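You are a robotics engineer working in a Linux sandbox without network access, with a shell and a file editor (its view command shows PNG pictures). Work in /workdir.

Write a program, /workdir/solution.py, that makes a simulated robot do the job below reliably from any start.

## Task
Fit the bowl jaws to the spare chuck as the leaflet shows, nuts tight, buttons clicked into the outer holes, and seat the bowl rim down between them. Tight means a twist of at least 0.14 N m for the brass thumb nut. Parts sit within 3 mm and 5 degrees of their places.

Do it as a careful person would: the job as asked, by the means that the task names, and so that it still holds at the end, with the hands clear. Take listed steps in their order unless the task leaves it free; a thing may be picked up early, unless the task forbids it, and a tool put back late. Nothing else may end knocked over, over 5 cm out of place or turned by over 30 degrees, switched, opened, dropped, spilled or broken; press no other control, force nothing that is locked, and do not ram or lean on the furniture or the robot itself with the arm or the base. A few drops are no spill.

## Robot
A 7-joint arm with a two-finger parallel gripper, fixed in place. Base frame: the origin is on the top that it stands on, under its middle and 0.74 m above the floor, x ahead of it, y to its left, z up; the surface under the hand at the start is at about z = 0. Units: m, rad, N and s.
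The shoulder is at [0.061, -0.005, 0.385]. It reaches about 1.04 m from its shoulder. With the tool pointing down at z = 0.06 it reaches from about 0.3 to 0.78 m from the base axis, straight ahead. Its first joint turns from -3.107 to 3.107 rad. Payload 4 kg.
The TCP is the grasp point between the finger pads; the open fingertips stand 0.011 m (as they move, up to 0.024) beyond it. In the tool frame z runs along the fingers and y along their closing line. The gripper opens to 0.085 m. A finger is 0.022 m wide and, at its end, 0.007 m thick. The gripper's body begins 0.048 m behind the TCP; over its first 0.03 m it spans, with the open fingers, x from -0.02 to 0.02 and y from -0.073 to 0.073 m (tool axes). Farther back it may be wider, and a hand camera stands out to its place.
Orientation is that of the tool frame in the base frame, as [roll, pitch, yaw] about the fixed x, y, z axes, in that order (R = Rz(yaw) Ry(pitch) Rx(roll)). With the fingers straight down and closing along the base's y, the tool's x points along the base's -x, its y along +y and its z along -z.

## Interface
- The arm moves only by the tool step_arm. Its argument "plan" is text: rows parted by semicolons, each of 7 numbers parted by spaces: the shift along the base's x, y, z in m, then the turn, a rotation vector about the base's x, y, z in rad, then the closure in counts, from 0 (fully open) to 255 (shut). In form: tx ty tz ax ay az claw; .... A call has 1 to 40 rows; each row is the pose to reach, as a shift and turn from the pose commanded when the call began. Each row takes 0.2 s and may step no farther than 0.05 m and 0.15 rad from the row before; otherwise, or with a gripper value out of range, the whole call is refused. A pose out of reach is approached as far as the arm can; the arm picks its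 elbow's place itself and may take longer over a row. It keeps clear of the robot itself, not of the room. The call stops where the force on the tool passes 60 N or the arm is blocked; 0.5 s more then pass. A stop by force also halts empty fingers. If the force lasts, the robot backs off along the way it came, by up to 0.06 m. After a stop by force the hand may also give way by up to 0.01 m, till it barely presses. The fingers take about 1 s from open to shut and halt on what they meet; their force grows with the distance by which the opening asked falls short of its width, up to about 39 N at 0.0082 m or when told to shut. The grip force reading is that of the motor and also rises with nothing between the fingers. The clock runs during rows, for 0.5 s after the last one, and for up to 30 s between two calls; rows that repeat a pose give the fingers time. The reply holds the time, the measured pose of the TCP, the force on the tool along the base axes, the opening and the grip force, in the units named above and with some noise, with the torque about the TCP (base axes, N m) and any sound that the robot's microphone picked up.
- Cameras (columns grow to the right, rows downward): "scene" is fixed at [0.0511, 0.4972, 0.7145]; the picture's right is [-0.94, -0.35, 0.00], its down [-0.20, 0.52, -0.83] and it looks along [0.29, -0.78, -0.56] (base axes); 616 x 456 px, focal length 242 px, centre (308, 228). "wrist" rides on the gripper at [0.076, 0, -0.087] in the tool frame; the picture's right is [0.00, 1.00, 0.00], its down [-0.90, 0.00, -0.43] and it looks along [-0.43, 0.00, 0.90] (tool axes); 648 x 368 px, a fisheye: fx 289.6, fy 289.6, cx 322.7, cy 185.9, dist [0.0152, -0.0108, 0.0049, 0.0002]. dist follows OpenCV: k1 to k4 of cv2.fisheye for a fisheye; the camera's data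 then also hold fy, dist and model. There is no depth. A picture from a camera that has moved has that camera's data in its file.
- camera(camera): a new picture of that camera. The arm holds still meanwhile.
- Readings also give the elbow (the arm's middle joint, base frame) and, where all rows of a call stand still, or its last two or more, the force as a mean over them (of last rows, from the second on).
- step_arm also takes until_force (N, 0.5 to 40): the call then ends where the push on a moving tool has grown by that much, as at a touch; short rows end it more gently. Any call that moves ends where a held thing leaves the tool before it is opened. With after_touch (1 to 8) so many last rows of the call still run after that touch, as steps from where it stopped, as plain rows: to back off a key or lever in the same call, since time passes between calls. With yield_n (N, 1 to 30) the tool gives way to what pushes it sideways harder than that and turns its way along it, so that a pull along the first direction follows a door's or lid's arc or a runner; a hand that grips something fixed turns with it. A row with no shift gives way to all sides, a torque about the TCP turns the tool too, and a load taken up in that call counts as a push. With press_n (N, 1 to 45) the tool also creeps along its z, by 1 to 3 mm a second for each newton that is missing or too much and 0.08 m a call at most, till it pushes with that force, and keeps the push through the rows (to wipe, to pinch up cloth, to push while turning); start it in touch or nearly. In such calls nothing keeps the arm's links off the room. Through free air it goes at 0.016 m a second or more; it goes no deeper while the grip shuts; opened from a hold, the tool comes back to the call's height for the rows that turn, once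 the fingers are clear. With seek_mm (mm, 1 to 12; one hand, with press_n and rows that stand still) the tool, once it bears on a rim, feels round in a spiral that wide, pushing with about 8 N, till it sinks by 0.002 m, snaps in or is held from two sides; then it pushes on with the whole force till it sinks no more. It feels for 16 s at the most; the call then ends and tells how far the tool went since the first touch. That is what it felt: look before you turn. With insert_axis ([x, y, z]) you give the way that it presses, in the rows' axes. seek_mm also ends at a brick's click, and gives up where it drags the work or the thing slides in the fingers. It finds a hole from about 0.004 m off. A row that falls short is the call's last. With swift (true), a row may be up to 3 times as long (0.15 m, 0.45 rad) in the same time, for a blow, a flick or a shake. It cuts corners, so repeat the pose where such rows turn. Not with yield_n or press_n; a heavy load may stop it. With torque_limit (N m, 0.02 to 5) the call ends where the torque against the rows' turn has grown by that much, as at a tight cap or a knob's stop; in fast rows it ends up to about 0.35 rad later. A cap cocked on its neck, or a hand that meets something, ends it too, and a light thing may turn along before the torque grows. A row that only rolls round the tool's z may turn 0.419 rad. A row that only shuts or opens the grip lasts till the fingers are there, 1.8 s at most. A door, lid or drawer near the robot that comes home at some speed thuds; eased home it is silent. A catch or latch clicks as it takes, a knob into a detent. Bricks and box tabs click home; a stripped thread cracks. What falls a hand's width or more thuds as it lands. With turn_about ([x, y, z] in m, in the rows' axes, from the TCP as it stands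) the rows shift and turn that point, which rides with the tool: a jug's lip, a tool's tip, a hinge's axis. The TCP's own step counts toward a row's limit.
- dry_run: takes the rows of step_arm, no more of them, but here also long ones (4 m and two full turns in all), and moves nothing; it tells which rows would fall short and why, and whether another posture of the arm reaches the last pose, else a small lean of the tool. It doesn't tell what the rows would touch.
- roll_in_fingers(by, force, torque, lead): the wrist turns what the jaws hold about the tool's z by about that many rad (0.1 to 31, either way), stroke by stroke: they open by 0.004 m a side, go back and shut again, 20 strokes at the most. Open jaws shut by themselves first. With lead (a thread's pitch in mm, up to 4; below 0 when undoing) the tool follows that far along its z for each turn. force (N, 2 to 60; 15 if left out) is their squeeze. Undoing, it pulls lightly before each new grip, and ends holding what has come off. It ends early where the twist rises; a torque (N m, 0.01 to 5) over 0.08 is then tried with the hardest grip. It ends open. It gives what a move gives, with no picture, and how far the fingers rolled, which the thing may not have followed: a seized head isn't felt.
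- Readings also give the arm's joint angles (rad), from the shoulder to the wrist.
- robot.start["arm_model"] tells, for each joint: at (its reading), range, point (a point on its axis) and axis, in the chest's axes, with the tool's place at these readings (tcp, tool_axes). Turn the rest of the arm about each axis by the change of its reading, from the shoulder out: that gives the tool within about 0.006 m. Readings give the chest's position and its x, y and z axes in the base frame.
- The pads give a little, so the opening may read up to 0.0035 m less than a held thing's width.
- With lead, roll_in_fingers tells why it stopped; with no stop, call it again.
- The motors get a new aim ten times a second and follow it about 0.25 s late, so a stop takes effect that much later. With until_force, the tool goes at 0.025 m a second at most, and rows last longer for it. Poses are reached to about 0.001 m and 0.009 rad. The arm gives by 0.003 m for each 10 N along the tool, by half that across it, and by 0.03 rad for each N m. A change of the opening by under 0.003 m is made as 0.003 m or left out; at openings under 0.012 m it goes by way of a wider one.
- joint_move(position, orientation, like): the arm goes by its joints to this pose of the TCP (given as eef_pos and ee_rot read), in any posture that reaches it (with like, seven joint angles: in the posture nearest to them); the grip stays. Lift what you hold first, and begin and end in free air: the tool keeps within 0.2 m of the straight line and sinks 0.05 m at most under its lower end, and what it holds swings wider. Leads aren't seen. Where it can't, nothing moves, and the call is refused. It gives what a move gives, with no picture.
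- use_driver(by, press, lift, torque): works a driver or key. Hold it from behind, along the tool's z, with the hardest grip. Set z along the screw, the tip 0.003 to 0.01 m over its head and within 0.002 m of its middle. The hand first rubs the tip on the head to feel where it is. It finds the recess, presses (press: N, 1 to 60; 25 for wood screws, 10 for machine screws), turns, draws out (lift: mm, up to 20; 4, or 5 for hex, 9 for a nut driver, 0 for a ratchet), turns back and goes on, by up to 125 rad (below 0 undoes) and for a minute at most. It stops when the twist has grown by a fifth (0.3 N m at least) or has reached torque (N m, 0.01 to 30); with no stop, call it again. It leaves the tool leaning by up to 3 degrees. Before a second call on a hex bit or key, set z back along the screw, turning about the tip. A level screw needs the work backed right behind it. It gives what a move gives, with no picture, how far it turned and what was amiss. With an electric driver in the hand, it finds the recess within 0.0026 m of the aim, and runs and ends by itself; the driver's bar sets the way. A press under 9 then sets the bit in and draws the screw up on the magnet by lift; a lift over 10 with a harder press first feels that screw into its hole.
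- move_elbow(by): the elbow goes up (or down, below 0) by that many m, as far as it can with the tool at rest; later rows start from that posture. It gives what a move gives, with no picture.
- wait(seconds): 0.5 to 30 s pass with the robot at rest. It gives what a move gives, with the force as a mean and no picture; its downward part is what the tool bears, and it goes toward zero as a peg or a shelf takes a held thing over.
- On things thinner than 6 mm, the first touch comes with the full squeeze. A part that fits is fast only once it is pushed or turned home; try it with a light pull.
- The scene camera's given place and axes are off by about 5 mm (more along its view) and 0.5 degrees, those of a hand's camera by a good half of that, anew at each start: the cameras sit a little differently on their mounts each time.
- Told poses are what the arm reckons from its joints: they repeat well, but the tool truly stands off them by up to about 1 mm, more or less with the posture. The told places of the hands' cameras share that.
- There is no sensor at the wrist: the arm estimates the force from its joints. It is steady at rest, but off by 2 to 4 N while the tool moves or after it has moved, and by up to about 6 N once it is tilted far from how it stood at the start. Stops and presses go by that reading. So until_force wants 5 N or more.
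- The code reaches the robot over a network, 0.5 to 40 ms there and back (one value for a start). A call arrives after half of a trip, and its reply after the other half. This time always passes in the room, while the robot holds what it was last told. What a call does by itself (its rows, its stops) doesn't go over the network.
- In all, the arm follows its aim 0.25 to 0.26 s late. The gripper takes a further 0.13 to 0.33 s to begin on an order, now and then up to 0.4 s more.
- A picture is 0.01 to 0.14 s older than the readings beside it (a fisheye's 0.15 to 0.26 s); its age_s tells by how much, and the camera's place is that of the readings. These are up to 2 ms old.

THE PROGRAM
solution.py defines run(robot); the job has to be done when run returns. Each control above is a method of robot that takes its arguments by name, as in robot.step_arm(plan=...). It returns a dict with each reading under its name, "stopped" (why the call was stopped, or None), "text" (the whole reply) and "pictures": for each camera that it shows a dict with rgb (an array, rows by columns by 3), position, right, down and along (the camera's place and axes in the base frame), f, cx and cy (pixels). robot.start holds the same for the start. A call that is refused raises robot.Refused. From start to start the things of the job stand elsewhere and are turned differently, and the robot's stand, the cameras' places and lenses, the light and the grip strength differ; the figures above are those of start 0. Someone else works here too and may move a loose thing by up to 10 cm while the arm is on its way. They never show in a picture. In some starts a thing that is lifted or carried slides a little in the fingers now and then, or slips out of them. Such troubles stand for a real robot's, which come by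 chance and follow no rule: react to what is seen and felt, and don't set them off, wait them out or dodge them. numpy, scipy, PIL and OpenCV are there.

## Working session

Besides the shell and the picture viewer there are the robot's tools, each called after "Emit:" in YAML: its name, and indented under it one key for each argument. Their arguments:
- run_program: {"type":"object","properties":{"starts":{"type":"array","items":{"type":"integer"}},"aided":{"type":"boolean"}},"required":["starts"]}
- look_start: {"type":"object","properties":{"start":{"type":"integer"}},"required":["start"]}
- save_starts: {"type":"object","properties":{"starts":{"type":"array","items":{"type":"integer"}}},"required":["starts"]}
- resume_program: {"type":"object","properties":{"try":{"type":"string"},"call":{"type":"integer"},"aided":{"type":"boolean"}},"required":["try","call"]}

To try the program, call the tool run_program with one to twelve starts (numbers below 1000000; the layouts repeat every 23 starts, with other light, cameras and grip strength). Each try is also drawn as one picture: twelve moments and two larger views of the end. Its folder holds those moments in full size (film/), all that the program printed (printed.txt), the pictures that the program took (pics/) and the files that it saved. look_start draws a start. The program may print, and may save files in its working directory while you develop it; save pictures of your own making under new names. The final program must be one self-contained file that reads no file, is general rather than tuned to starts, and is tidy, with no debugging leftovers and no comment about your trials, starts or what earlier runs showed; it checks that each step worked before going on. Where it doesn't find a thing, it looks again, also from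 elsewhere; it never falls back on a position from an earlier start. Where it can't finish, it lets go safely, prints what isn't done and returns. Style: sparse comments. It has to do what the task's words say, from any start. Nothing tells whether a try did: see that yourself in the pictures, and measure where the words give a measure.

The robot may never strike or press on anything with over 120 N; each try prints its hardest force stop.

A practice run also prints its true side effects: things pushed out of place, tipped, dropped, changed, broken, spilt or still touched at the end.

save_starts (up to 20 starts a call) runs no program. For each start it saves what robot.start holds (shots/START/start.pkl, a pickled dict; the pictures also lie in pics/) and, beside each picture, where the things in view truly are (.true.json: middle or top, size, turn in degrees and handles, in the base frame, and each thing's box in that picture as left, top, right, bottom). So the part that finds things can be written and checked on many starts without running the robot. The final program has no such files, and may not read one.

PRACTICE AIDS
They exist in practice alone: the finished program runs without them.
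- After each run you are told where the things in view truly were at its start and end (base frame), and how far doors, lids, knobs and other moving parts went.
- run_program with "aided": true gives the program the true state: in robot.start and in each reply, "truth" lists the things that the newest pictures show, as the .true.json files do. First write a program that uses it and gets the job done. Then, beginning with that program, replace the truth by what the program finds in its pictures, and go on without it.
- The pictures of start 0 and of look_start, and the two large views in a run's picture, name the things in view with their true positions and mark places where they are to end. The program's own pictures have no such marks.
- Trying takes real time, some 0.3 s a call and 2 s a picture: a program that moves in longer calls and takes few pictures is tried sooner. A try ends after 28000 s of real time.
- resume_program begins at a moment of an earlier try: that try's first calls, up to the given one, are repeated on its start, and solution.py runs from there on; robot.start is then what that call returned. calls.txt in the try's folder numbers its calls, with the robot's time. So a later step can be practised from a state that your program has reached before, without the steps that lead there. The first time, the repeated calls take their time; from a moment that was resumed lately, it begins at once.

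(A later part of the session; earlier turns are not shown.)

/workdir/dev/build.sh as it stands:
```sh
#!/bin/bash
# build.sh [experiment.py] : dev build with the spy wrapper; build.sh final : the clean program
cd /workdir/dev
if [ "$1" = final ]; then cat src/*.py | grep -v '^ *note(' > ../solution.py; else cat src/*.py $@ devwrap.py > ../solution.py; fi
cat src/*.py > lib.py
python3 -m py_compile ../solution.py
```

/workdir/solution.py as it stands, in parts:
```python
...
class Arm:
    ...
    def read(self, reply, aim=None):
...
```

```bash
cd /workdir/dev; cat src/h_hand.py
```

```text
class Hand:
    """Moves about the room, looks, and picks parts up and puts them down."""

    def __init__(self, robot):
        self.arm = Arm(robot)
        self.room = Room(self.arm.kin)
        self.planner = Planner(self.arm, self.room)
        self.kind = self.grip = self.held = None
        self.last_seen = self.undropped = self.source = None
        self.tried, self.nudged = [], []

    def spheres(self):
        hand = hand_points(round(self.arm.gap, 3))
        if self.held is None:
            return hand
        return np.vstack([hand, np.c_[self.held(self.kind.hull), np.zeros(len(self.kind.hull))]])

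    def check(self):
        """Raises a setback if the last move lost the part or was stopped."""
        self.check_grip()
        if self.arm.stopped:
            raise Setback('a move was stopped (%s)' % self.arm.stopped)

    def check_grip(self):
        if self.held is None:
            return
        self.last_seen = (self.arm.pose @ self.held)(self.kind.middle)
        if 'left the tool' in (self.arm.stopped or '') or self.arm.gap < 0.7 * self.grip.width:
            self.held = None
            if self.kind is PLATE and self.undropped is None:
                self.undropped = [part.middle for part in self.room.parts(PLATE)]
            raise Setback('the %s slipped out of the fingers' % self.kind.name)

    def follow(self, goal):
        stops = self.planner.route(goal, self.spheres())
        for stop in stops or ():
            if not self.arm.swing(stop):
                return False
            self.check()
        return stops is not None

    def travel(self, goal):
        if not self.follow(goal) and not (self.follow(self.planner.waypoint(goal)) and self.follow(goal)):
            raise Setback('there is no clear way')

    def move(self, goal, step=0.01, exact=False):
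        self.arm.move(goal, step=step, rest=2)
        self.check()
        if exact:
            self.arm.settle(goal)
            self.check()

    def rise(self, d, step=0.01):
        self.move(self.planner.spanned(self.arm.aim.shifted(d)), step)

    def touch(self, d, step, force=6):
        """Moves till something is felt, and tells whether it was."""
        free = self.arm.shift(d, step=step, until_force=force, rest=0)
        self.check_grip()
        return not free

    def look(self):
        self.arm.pause()
        self.check_grip()
        return self.arm.look()

    def view_of(self, point, distance):
        """A view of a point from about this far, or None."""
        for farther in (0, 0.04, 0.09):
            pose = self.planner.vantage(point, distance + farther)
            if pose:
                self.travel(pose)
                return self.look()
        return None

    def scan(self, view, centre, half, kinds=KINDS):
        """Notes the parts that a view shows near a place."""
        if self.room.leaflet:
            view.blank(self.room.leaflet(SHEET))
        found = []
        for kind in kinds:
            parts = find_parts(view, self.room, kind, centre, half)
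            self.room.update(view, kind, parts)
            found += [part for part in parts if part in self.room.loose]
        return found

    def sight(self, view, *others):
        """Trues the chuck by what a view shows of it beside the parts that hide it. Gives the correction."""
        view = copy.copy(view)
        view.clear = view.clear.copy()
        if self.held is not None:
            view.blank((view.tool @ self.held)(self.kind.hull))
        for part in self.room.fitted + list(others):
            if part.kind.upright is not PLATE:
                view.blank(part.pose(part.kind.hull[part.kind.hull[:, 2] > -part.kind.height - MM]))
        return self.room.true_chuck(view)

    def search(self, kinds, centre):
        """Looks at a place and then round it till no part of these kinds is missing. Tells whether none is."""
        self.arm.grip(FULL_GAP)
        out = self.arm.kin.azimuth(centre)
        spots = [(centre, 0.3)] + [(centre + 0.14 * toward(out + a * DEG), 0.24) for a in (0, 90, 270, 180)]
        for spot, distance in spots:
            view = self.view_of(at_height(spot, BOARD_Z), distance)
            if view:
                self.room.true_boards(view)
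                if apart(spot, self.room.chuck.p) < 0.15:
                    self.sight(view)
                self.scan(view, spot, distance * 0.8, kinds)
            note('search', [len(self.room.parts(k)) for k in kinds])
            if not any(self.room.missing(kind) for kind in kinds):
                return True
        return False

    def locate(self, part, grip):
        """Looks at a part from two places close by, and gives it anew."""
        views, kind = [], part.kind.upright
        tool = (part.pose @ grip.tool).shifted(-part.middle) if grip and grip.square else None
        for height in (0.075, 0.03):
            if tool:
                pose = self.planner.spanned(tool.shifted(part.middle + height * way_out(part)))
                self.move(pose, step=0.015) if views else self.travel(pose)
                view = self.look()
            else:
                view = self.view_of(part.middle, 0.14 + height * 1.2)
            found = self.scan(view, part.middle, 0.13) if view else []
            near = [p for p in found if p.kind.upright is kind and apart(p.middle, part.middle) < 0.015]
            if not near:
                self.room.drop(part)
                self.last_seen = part.middle
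                raise Setback('a %s is not where it was' % kind.name)
            views.append(view)
            part = near[0]
        better = part
        if kind is not PLATE:
            better = identify(views, self.room, kind.lies, part.centre)[0] or part
            note('located', kind.name, kind.lies.index(better.kind), better.middle)
        elif part.pose.tilt > 0:
            better = Part(part.kind, Fit(views, kind.shape, part.pose, FREE, (3, 2, 1.5, 1.5)).pose)
            note('located', kind.name, better.middle, better.pose.tilt / DEG, heading(better.pose.R[:, 0]) / DEG)
        self.room.drop(part)
        self.room.loose.append(better)
        return better

    def choose(self, kind):
        """The loose part to take next and a likely grip: any on or by the chuck first, troublesome ones last."""
        options = []
        for part in self.room.parts(kind):
            cost, grip = self.planner.grip(part, -3 * MM)
            cost = min(cost, 8) - 10 * (apart(part.middle, self.room.chuck.p) < 0.135)
            options.append((cost + 3 * sum(apart(p, part.middle) < 0.01 for p in self.tried), (part, grip)))
        return cheapest(options)

    def pick(self, kind):
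        """Takes up a part. A plate that the fingers cannot get at is nudged instead."""
        part, grip = self.choose(kind)
        self.tried.append(part.middle)
        self.arm.grip(max(grip.opening, 0.055) if grip else FULL_GAP)
        part = self.locate(part, grip)
        cost, grip = self.planner.grip(part, like=self.arm.pose)
        if kind is PLATE and cost > 2 * BUMP and self.nudge(part):
            return
        if grip is None:
            raise Setback('no grip on a %s is clear' % kind.name)
        note('grip', grip.width, math.acos(-grip.tool.R[2, 2]) / DEG * np.sign(grip.tool.R[2, 0]), grip.cost, grip.useful)
        pose, way = part.pose @ grip.tool, way_out(part)
        if norm(turn_of(pose.R @ self.arm.pose.R.T)) > 0.3 or not grip.square:
            self.arm.grip(grip.opening)
            self.travel(pose.shifted(0.035 * way))
        self.arm.grip(grip.opening)
        self.move(pose.shifted(0.022 * way), exact=True)
        self.touch(-0.022 * way, 0.004, 8)
        if norm(self.arm.pose.p - pose.p) > (2 if self.arm.stopped else 3) * MM:
            self.room.bumps.append(pose)
            raise Setback('the fingers met something beside a %s' % kind.name)
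        self.arm.settle(pose)
        held = self.arm.pose.inv() @ part.pose
        self.arm.grip(0)
        self.room.drop(part)
        self.last_seen = self.source = part.middle
        if abs(self.arm.gap - grip.width) > 0.004:
            raise Setback('the fingers did not take the %s' % kind.name)
        self.kind, self.grip, self.held = part.kind, grip, held
        if grip.square:
            held.p[1] -= held(kind.middle)[1]
        self.rise(0.012 * way, 0.004)
        self.rise(0.025 * Z)

    def nudge(self, plate):
        """Drags a plate that is hemmed in, pushes one that is out of reach, and tries other ways if it stays."""
        vain = [stroke for middle, stroke in self.nudged if apart(middle, plate.middle) < 4 * MM]
        ways = [(self.drag, self.planner.drag(plate, vain)), (self.push, self.planner.push(plate))]
        hemmed = self.planner.grip(plate, -math.inf)[1] is not None
        if len(vain) % 4 == 3 if hemmed else len(vain) % 2 == 0:
            ways.reverse()
        act, plan = next((way for way in ways if way[1]), (None, None))
        if plan is None:
            return False
        self.nudged.append((plate.middle, plan[1]))
        self.arm.grip(0)
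        act(*plan)
        self.room.drop(plate)
        self.room.bumps, self.last_seen = [], plate.middle
        return True

    def push(self, start, stroke, way):
        note('push', stroke * 1000, start.R[:, 2])
        self.travel(start.shifted(0.035 * way))
        if not self.touch(-0.035 * way, 0.004, 8):
            self.touch(stroke, 0.004, 15)
            self.arm.shift(-4 * MM * unit(stroke), step=0.004)
        self.rise(0.035 * way)

    def drag(self, start, stroke):
        arm = self.arm
        note('drag', stroke * 1000, start.R[:, 2])
        self.travel(start.shifted(0.03 * Z))
        if self.touch(-0.036 * Z, 0.003):
            arm.send([arm.aim] * 4 + arm.path([arm.aim.shifted(stroke)], 0.003), press_n=12, insert_axis=[0, 0, -1])
        arm.shift(0.015 * Z, step=0.005)
        self.rise(0.025 * Z)

    def feel(self, view):
        """Measures how the part sits in the fingers, where it may have slid."""
        kind, pose, axes = self.kind, view.tool @ self.held, view.tool.R
        loose = [0.008, 0.004, 0.008, 0.1, 0.15, 0.1] if kind is PLATE else [0, 0.001, 0.004, 0, 0, 0]
        fit = Fit([view], kind.shape, pose, loose, (6, 4, 2.5, 1.5, 1.5) if kind is PLATE else (1.5, 1.5), axes)
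        for slide in (0, 4, -4, 8, -8):
            other = Fit([view], kind.shape, pose.shifted(slide * MM * axes[:, 2]), loose, axes=axes)
            if other.match > fit.match + 0.15 and other.count > 0.7 * fit.count:
                fit = other
        seen = view.tool.inv() @ fit.pose
        note('feel %.2f %d' % (fit.match, fit.count), (seen(kind.middle) - self.held(kind.middle)) * 1000, turn_of(seen.R @ self.held.R.T) / DEG, self.arm.gap)
        if fit.match < 0.35:
            raise Setback('the %s does not sit square in the fingers' % kind.name)
        if kind is PLATE or abs(seen.p[2] - self.held.p[2]) > 1.2 * MM:
            self.held = seen

    def release(self, lift=0.03):
        self.held = None
        self.arm.grip(self.grip.opening)
        self.rise(lift * Z, 0.008)

    def park(self):
        """Puts the held part down on a free place."""
        parking = self.planner.parking(self.grip, self.held)
        if parking is None:
            raise Setback('there is no free place for the %s' % self.kind.name)
        part, pose = parking
        note('park', part.middle, pose.R[:, 2])
        self.travel(pose.shifted(0.035 * Z))
        self.move(pose.shifted(0.014 * Z), exact=True)
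        self.touch(-0.02 * Z, 0.002, 5)
        note('parked', (self.arm.pose.p - pose.p) * 1000, self.arm.force)
        self.room.loose.append(part)
        self.last_seen = None
        if self.kind is OVERTURNED and part.kind is PLATE:
            self.held = None
            self.arm.grip(FULL_GAP)
            self.rise(-0.05 * pose.R[:, 2], 0.005)
        self.release()

    def let_go(self):
        """Lowers whatever is in the fingers till it rests, and leaves it."""
        arm = self.arm
        if arm.claw == 255 and arm.gap > 0.004:
            arm.shift(-arm.aim.p[2] * Z, step=0.004, until_force=6, rest=0)
        self.held = None
        arm.grip(max(arm.gap + 0.01, 0.03) if arm.claw == 255 else arm.gap)
        arm.move(self.planner.spanned(arm.aim.shifted(0.04 * Z)), step=0.01)
```

```bash
cd /workdir/dev; cat src/i_job.py; cat devwrap.py
```

```text
# Heading, lean, height, and offsets back and aside of the views by which the camera is trued.
CALIBRATION_VIEWS = ((0, 0.3, 0.34, 0.03, 0), (0, 0, 0.22, 0.03, 0), (-1.8, 0, 0.155, 0.04, 0),
                     (-0.7, 0, 0.15, 0.03, 0.06), (0.7, 0, 0.15, 0.04, -0.06), (1.8, 0, 0.155, 0.03, 0))


class Job(Hand):
    """The steps of the leaflet."""

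    offers = overturned = 0

    def find_work(self):
        """Finds the chuck, trues the camera on it, and maps the bench."""
        arm, room, planner = self.arm, self.room, self.planner
        chuck = find_chuck(self.look())
        self.move(planner.spanned(Pose(at_height(arm.aim.p, 0.35), arm.aim.R)), step=0.03)
        ahead = arm.kin.azimuth(arm.pose.p)
        for side, lean in ((1.6, 0), (0, 0), (-1.6, 0), (0, 0.45), (1.6, 0.45), (-1.6, 0.45)):
            if chuck is None:
                self.travel(planner.spanned(Pose(arm.aim.p, hand_axes(ahead + side, lean))))
                chuck = find_chuck(self.look())
        if chuck is None:
            raise Setback('the chuck is not to be seen')
        ahead, views = arm.kin.azimuth(chuck.p), []
        for side, lean, height, back, aside in CALIBRATION_VIEWS:
            place = at_height(chuck.p, height) + yawed(ahead + side) @ [-back, aside, 0]
            self.travel(planner.spanned(Pose(place, hand_axes(ahead + side, lean))))
            views.append(self.look())
            if len(views) < 3:
                chuck = find_chuck(views[-1]) or chuck
        fit = Fit(views[1:], chuck_shape, chuck, [0.01, 0.01, 0, 0, 0, 0.1], (10, 8, 6, 4, 2.5, 1.5, 1.5),
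                  mount=arm.mount)
        note('cal', fit.match, fit.pose.p)
        if fit.match < 0.7:
            raise Setback('the chuck is not seen clearly')
        arm.mount, room.chuck = fit.mount, fit.pose
        views[0].eye = views[0].tool @ arm.mount
        self.find_boards(views)
        return True

    def find_boards(self, views):
        room = self.room
        patches = wooden_patches(views, room.chuck.p, 0.38, BUTTON_BOARD, 3)
        if not patches:
            raise Setback('the boards are not to be seen')
        leaflet = find_leaflet(views, room.chuck, heading(patches[0].p - room.chuck.p))
        room.leaflet = leaflet.pose if leaflet and leaflet.holds(0.35, 60) else None
        room.rebuild()
        for patch in patches:
            view = self.view_of(patch.p, 0.36) if len(room.boards) < 2 else None
            board = view and fit_board([view], patch.p, room.chuck)
            if board:
                room.boards.setdefault(*board)
                room.rebuild()
                self.scan(view, patch.p, 0.25)
        if len(room.boards) < 2:
            raise Setback('a board is not to be seen')
        board = room.boards[JAW_BOARD]
        if room.missing(PLATE) or room.missing(NUT):
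            self.search((PLATE, NUT), board.p)
        front = np.sign(sum(board.inv()(nut.middle)[1] for nut in room.parts(NUT)))
        room.pegs = [(x, 0.1 * front, BOARD_Z) for x in (-0.09, -0.03, 0.03, 0.09)]
        room.rebuild()
        note('found', [len(room.parts(k)) for k in KINDS], room.leaflet is not None)

    def offer(self, seat, hover):
        """Brings the held part exactly over a seat, and gives the seat as it is then seen."""
        self.travel((seat @ self.held.inv()).shifted((hover + 0.022) * Z))
        for _ in range(4):
            view = self.look()
            self.feel(view)
            seat = self.sight(view) @ seat
            goal = (seat @ self.held.inv()).shifted(hover * Z)
            note('offer', (goal.p - view.tool.p) * 1000)
            self.move(goal, exact=True)
            if norm(goal.p - view.tool.p) < 1.5 * MM:
                break
        return seat

    def above(self, seat):
        """How far the held part stands above its seat."""
        return ((self.arm.pose @ self.held)(self.kind.middle) - seat(self.kind.middle))[2]

    def lower(self, seat, within, step):
        """Lowers the held part onto its seat; where it stands higher than it should, feels round for the hole."""
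        arm = self.arm
        self.touch(-(self.above(seat) + 0.002) * Z, step)
        note('lower', self.above(seat) * 1000, arm.force)
        before = arm.pose
        if self.above(seat) > within:
            arm.send([arm.aim] * 3, press_n=9, seek_mm=3, insert_axis=[0, 0, -1])
            self.check_grip()
            note('seek', self.above(seat) * 1000, (arm.pose.p - before.p) * 1000, turn_of(arm.pose.R @ before.R.T) / DEG)
        astray = apart(arm.pose.p, before.p) > 3.5 * MM or norm(turn_of(arm.pose.R @ before.R.T)) > 2 * DEG
        if astray or self.above(seat) > within:
            raise Setback('the %s does not go onto its seat' % self.kind.name)

    def inspect(self, kind, seat):
        """Looks at a round part in its seat. Gives the seat, and the part's height over it and its tilt."""
        foot = kind.height * Z
        shape = functools.partial(placed, kind.shape, Pose(foot))
        side, tilt = {NUT: (0.0001, 0), BUTTON: (0.0001, 0.1), BOWL: (0.002, 0.03)}[kind]
        for distance in (None, 0.18, 0.24):
            view = self.view_of(seat.p, distance + kind.radius) if distance else self.look()
            if view is None:
                continue
            seat = self.sight(view, Part(kind, seat)) @ seat
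            fits = [Fit([view], shape, Pose(seat.p - foot + h * Z), [side, side, 0.004, tilt, tilt, 0])
                    for h in (0, 0.003, 0.006)]
            fit = max(fits, key=lambda f: f.match)
            note('inspect', kind.name, '%.2f %d' % (fit.match, fit.count), (fit.pose(foot) - seat.p) * 1000, fit.pose.tilt / DEG)
            if fit.holds(0.4, 40):
                return seat, fit.pose(foot)[2] - seat.p[2], fit.pose.tilt
        raise Setback('the %s is not on its seat' % kind.name)

    def fit_plate(self, seat):
        seat = self.offer(seat, 0.027)
        self.lower(seat, 2 * MM, 0.002)
        self.release()
        view = self.look()
        seat = self.sight(view) @ seat
        flat, free = (Fit([view], plate_shape, seat, loose) for loose in (LEVEL, FREE))
        note('confirm %.2f %.2f %d' % (flat.match, free.match, flat.count), (flat.pose(PLATE_MID) - seat(PLATE_MID)) * 1000, free.pose.tilt / DEG)
        if flat.match < max(0.45, free.match - 0.15) or norm(flat.pose(PLATE_MID) - seat(PLATE_MID)) > 2.5 * MM:
            self.room.loose.append(Part(PLATE, free.pose))
            raise Setback('a jaw plate is not flat on its slide')
        return Fit([view], deck_shape, seat, [0.0006, 0.0006, 0, 0, 0, 0.02], (2, 1.5)).pose

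    def survey_nut(self, seat):
        """Looks at a nut on its stud from straight above. Gives its seat and its height over it."""
        self.travel(Pose(seat.p + (tip_length(2 * NUT_R) + 0.017) * Z, hand_axes(self.arm.kin.azimuth(seat.p))))
        return self.inspect(NUT, seat)[:2]

    def straddle(self, top):
        """Puts the open fingers round a nut's head."""
        place = Pose(top + (tip_length(2 * NUT_R) - 0.008) * Z, hand_axes(self.arm.kin.azimuth(top)))
        if apart(self.arm.pose.p, place.p) > 3 * MM:
            self.travel(place.shifted(0.025 * Z))
        self.move(place, step=0.005, exact=True)
        return place

    def fit_nut(self, seat):
        arm, tight = self.arm, False
        seat = self.offer(seat, 0.017)
        self.lower(seat, 8.5 * MM, 0.0012)
        self.release(0.02)
        for _ in range(8):
            seat, height = self.survey_nut(seat)
            if height > 9.5 * MM:
                raise Setback('a thumb nut is not on its stud')
            if tight and height < 1.5 * MM:
                return seat
            place = self.straddle(seat.p)
            tight = arm.screw(31, 0.17)
            note('roll', tight)
            if tight:
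                self.move(Pose(place.p, arm.pose.R), exact=True)
                arm.screw(2, 0.3)
                note('roll', arm.stopped)
            self.rise(0.025 * Z, 0.008)
        raise Failed('a thumb nut does not come tight')

    def undo_nut(self, seat):
        """Unscrews a nut, and ends holding it."""
        arm, grip = self.arm, GRIPS[NUT][0]
        arm.grip(grip.opening)
        for _ in range(6):
            seat, height = self.survey_nut(seat)
            place = self.straddle(seat.p + height * Z)
            arm.screw(-31, 0.6)
            note('undo', height * 1000, arm.gap, arm.stopped)
            off = arm.gap < grip.width + 2.5 * MM
            if off:
                arm.claw = 255
                self.room.fitted = [part for part in self.room.fitted if norm(part.middle - seat.p) > 5 * MM]
                self.kind, self.grip, self.held = NUT, grip, place.inv() @ seat.shifted(height * Z)
            self.rise(0.025 * Z, 0.004)
            if off:
                return
        raise Failed('a thumb nut does not come off')

    def press(self, rest, force, floor):
        """Pushes straight down till a click, a force or a height, and eases off."""
        arm, clicks, since_click = self.arm, self.arm.clicks, 0
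        for _ in range(40):
            load = arm.force - rest
            since_click += arm.clicks > clicks
            if since_click > 2 or load[2] > force or arm.pose.p[2] < floor:
                break
            arm.shift(0.15 * MM * load * [1, 1, 0] - 1.5 * MM * Z, rest=2)
            self.check_grip()
        note('pushed', (arm.pose.p[2] - floor) * 1000, since_click, load)
        arm.move(Pose(arm.pose.p, arm.aim.R), step=0.004)

    def fit_button(self, seat):
        arm = self.arm
        seat = self.offer(seat, 0.014)
        rest, R, arm.clicks = arm.force, hand_axes(heading(arm.pose.R[:, 0])), 0
        self.lower(seat, 8.6 * MM, 0.001)
        self.press(rest, 30, arm.pose.p[2] - self.above(seat) - 2.5 * MM)
        self.release(0.02)
        for attempt in range(4):
            seat, height, tilt = self.inspect(BUTTON, seat)
            if arm.clicks and height < 1.5 * MM and tilt < (2.5 + attempt) * DEG:
                self.room.unproven = [p for p in self.room.unproven if apart(p, seat.p) > 0.04]
                return seat
            if attempt and not arm.clicks and height < 1.5 * MM:
                self.condemn(seat)
            over = Pose(seat.p + tip_length(0) * Z, R)
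            self.travel(over.shifted((height + 0.01) * Z))
            arm.grip(0)
            self.move(over.shifted((height + 0.004) * Z), exact=True)
            rest = arm.force
            self.touch(-0.008 * Z, 0.001)
            self.press(rest, 25 if arm.clicks else 50, over.p[2] - 3 * MM)
            self.move(over.shifted(0.012 * Z), step=0.005)
            arm.grip(0.03)
        raise Setback('a button does not go home')

    def condemn(self, seat):
        """Notes that a button sits loose in this seat, so that the plate must be upside down."""
        room = self.room
        self.overturned += 1
        if self.overturned > 4:
            raise Failed('the buttons do not click into a jaw plate')
        room.loose.append(Part(BUTTON, seat))
        room.fitted = [Part(OVERTURNED, part.pose) if part.kind is PLATE and apart(part.middle, seat.p) < 0.04 else part
                       for part in room.fitted]
        raise Setback('a jaw plate is upside down')

    def fit_bowl(self, seat):
        seat = self.offer(seat, 0.024)
        self.lower(seat, 2.5 * MM, 0.0015)
        self.release(0.05)
        seat, height, tilt = self.inspect(BOWL, seat)
        if height > 3 * MM or tilt > 3 * DEG:
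            raise Setback('the bowl is not seated')
        return seat

    def account(self, kind, home):
        """Looks for the parts of a kind that have gone astray."""
        room, places = self.room, []
        if self.last_seen is not None:
            places.append(self.last_seen)
        if not room.parts(kind):
            places += [room.boards[home].p, room.chuck.p]
        for place in places:
            if room.missing(kind):
                self.search([kind], place)
        self.last_seen = None
        if not room.parts(kind):
            raise Setback('a %s is not to be found' % kind.name)

    def free(self, plate):
        """Takes a step toward clearing a fitted plate of all that is on it, and tells whether it is now free."""
        room = self.room
        nuts = [nut for nut in room.parts(NUT, True) if apart(nut.middle, plate.middle) < 0.02]
        if self.held is not None:
            self.park()
        elif any(apart(button.middle, plate.middle) < 0.04 for button in room.parts(BUTTON)):
            self.pick(BUTTON)
        elif nuts:
            self.undo_nut(nuts[0].pose)
        else:
            room.fitted.remove(plate)
            room.loose.append(plate)
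            self.undropped = []
        return plate in room.loose

    def advance(self):
        """Brings the next part nearer to its seat, and tells whether it is now fitted."""
        room = self.room
        wrong = [part for part in room.fitted if part.kind is OVERTURNED]
        if wrong:
            return self.free(wrong[0])
        kind, home, fit = next(step for step in (
            (PLATE, JAW_BOARD, self.fit_plate), (NUT, JAW_BOARD, self.fit_nut), (BUTTON, BUTTON_BOARD, self.fit_button),
            (BOWL, BUTTON_BOARD, self.fit_bowl)) if room.unfitted(step[0]))
        if self.held is None:
            self.account(kind, home)
            self.pick(kind)
            self.offers = 0
        if self.held is None:
            return False
        self.offers += 1
        seat = self.grip.square and self.offers < 3 and self.planner.seating(kind, self.grip, self.held)
        if seat:
            part = Part(kind, fit(seat))
            room.fitted.append(part)
            if kind is PLATE and self.undropped is not None and not near_any(self.source, self.undropped, 0.01):
                room.unproven.append(part.middle)
            self.tried, self.last_seen = [], None
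        elif self.offers < 5:
            self.park()
        else:
            self.let_go()
        return bool(seat)

    def persist(self, tries, step):
        """Repeats a step till it tells that it is done, and gets clear after each setback."""
        trouble = 'a part could not be brought to its seat'
        for _ in range(tries):
            try:
                if step():
                    return
            except Setback as why:
                trouble = str(why)
                print('Trying again: %s.' % trouble)
                self.arm.pause()
                if self.held is None:
                    self.let_go()
                else:
                    self.arm.move(self.planner.spanned(self.arm.aim.shifted(0.03 * Z)), step=0.005)
        raise Failed(trouble)

    def do(self):
        self.persist(3, self.find_work)
        while any(map(self.room.unfitted, KINDS)):
            self.persist(24, self.advance)

    def withdraw(self):
        """Leaves the hand empty and clear of the work."""
        if self.held is not None:
            with contextlib.suppress(Setback):
                self.park()
        self.let_go()
        self.arm.move(self.planner.raised(self.arm.aim, 0.28))


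def run(robot):
    job = Job(robot)
    try:
        job.do()
        print('The jaws are fitted and the bowl is seated.')
    except (Failed, robot.Refused) as why:
        left = [(job.room.unfitted(kind), kind.name) for kind in KINDS]
        print('Stopped: %s. Not fitted: %s.' % (why, ', '.join('%d x %s' % item for item in left if item[0])))
    job.withdraw()


import pickle as _pickle
_run = run
QUIET = False


class _Spy:
    def __init__(self, robot):
        self._r, self.start, self.Refused, self._n, self._k = robot, robot.start, robot.Refused, 0, 0
        self._last = robot.start
        self._log = open('log.txt', 'w')
        _pickle.dump({k: v for k, v in robot.start.items() if k != 'pictures'}, open('start.pkl', 'wb'))

    def __getattr__(self, name):
        def call(**kw):
            self._k += 1
            o = getattr(self._r, name)(**kw)
            short = {k: v for k, v in kw.items() if k != 'plan'}
            if 'plan' in kw:
                rows = kw['plan'].split(';')
                short['rows'] = (len(rows), rows[-1])
            if name == 'camera':
                pic = o['pictures'][kw['camera']]
                _pickle.dump(dict(pic=pic, state={k: v for k, v in self._last.items() if k not in ('pictures', 'truth')}, truth=o.get('truth'),
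                                  mount=(_ARM[0].mount.p, _ARM[0].mount.R) if _ARM else None, world=_world()), open('v%04d_%s.pkl' % (self._k, kw['camera']), 'wb'))
                self.truth = o.get('truth')
                self._log.write('%d camera %s\n' % (self._k, kw['camera']))
            else:
                if 'eef_pos' in o:
                    self._last = o
                text = ' | '.join(l for l in o['text'].split('\n') if not l.startswith(('chest', 'elbow', 'joints allow', 'truth')))
                self._log.write('%d %s %s\n     -> %s\n' % (self._k, name, short, text))
            self._log.flush()
            return o
        return call


def _name(k):
    return k.name + "'" * k.upright.lies.index(k)


def _world():
    if not _JOB:
        return None
    j = _JOB[0]; r = j.room; P = lambda p: None if p is None else (p.p, p.R)
    return dict(chuck=P(r.chuck), leaflet=P(r.leaflet), boards={k: P(v) for k, v in r.boards.items()}, pegs=r.pegs,
                loose=[(_name(p.kind), P(p.pose)) for p in r.loose], fitted=[(p.kind.name, P(p.pose)) for p in r.fitted],
                held=P(j.held), kind=j.kind and _name(j.kind), grip=j.grip and GRIPS[j.kind].index(j.grip))


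_JOB = []
_jinit = Hand.__init__


def _jinit2(self, robot):
    _jinit(self, robot)
    _JOB[:] = [self]


Hand.__init__ = _jinit2
_ARM = []
_init = Arm.__init__


def _init2(self, robot):
    _init(self, robot)
    _ARM[:] = [self]


Arm.__init__ = _init2


def run(robot):
    import builtins
    spy = _Spy(robot)
    _print = builtins.print

    def both(*a, **k):
        if not (QUIET and str(a[0]).startswith('Trying')):
            _print('[%d]' % spy._k, *a, **k)
        _print('##', *a, file=spy._log)
    globals()['print'] = both

    def note(*a):
        _print('##', *[round(float(x), 4) if isinstance(x, (float, np.floating)) else x.round(4) if isinstance(x, np.ndarray) else x for x in a], file=spy._log)
    globals()['note'] = note
    np.set_printoptions(precision=4, suppress=True, linewidth=200)
    _run(spy)
```

```bash
cd /workdir/dev; ./build.sh final; awk 'length>120{print FILENAME": "FNR": "length}' ../solution.py; grep -n "note" ../solution.py; python3 -m pyflakes ../solution.py 2>&1 | head; wc ../solution.py
python3 - <<'E'
import ast,re
src=open('/workdir/solution.py').read()
t=ast.parse(src)
names=set()
for n in ast.walk(t):
    if isinstance(n,(ast.FunctionDef,ast.ClassDef)): names.add(n.name)
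    if isinstance(n,ast.Name) and isinstance(n.ctx,ast.Store): names.add(n.id)
    if isinstance(n,ast.Attribute) and isinstance(n.ctx,ast.Store): names.add(n.attr)
    if isinstance(n,ast.arg): names.add(n.arg)
for k in sorted(names):
    if len(re.findall(r'\b'+re.escape(k)+r'\b',src))<2: print('once',k)
E
```

```text
python3.13: No module named pyflakes
 1896 11441 91500 ../solution.py
once __call__
once __matmul__
```

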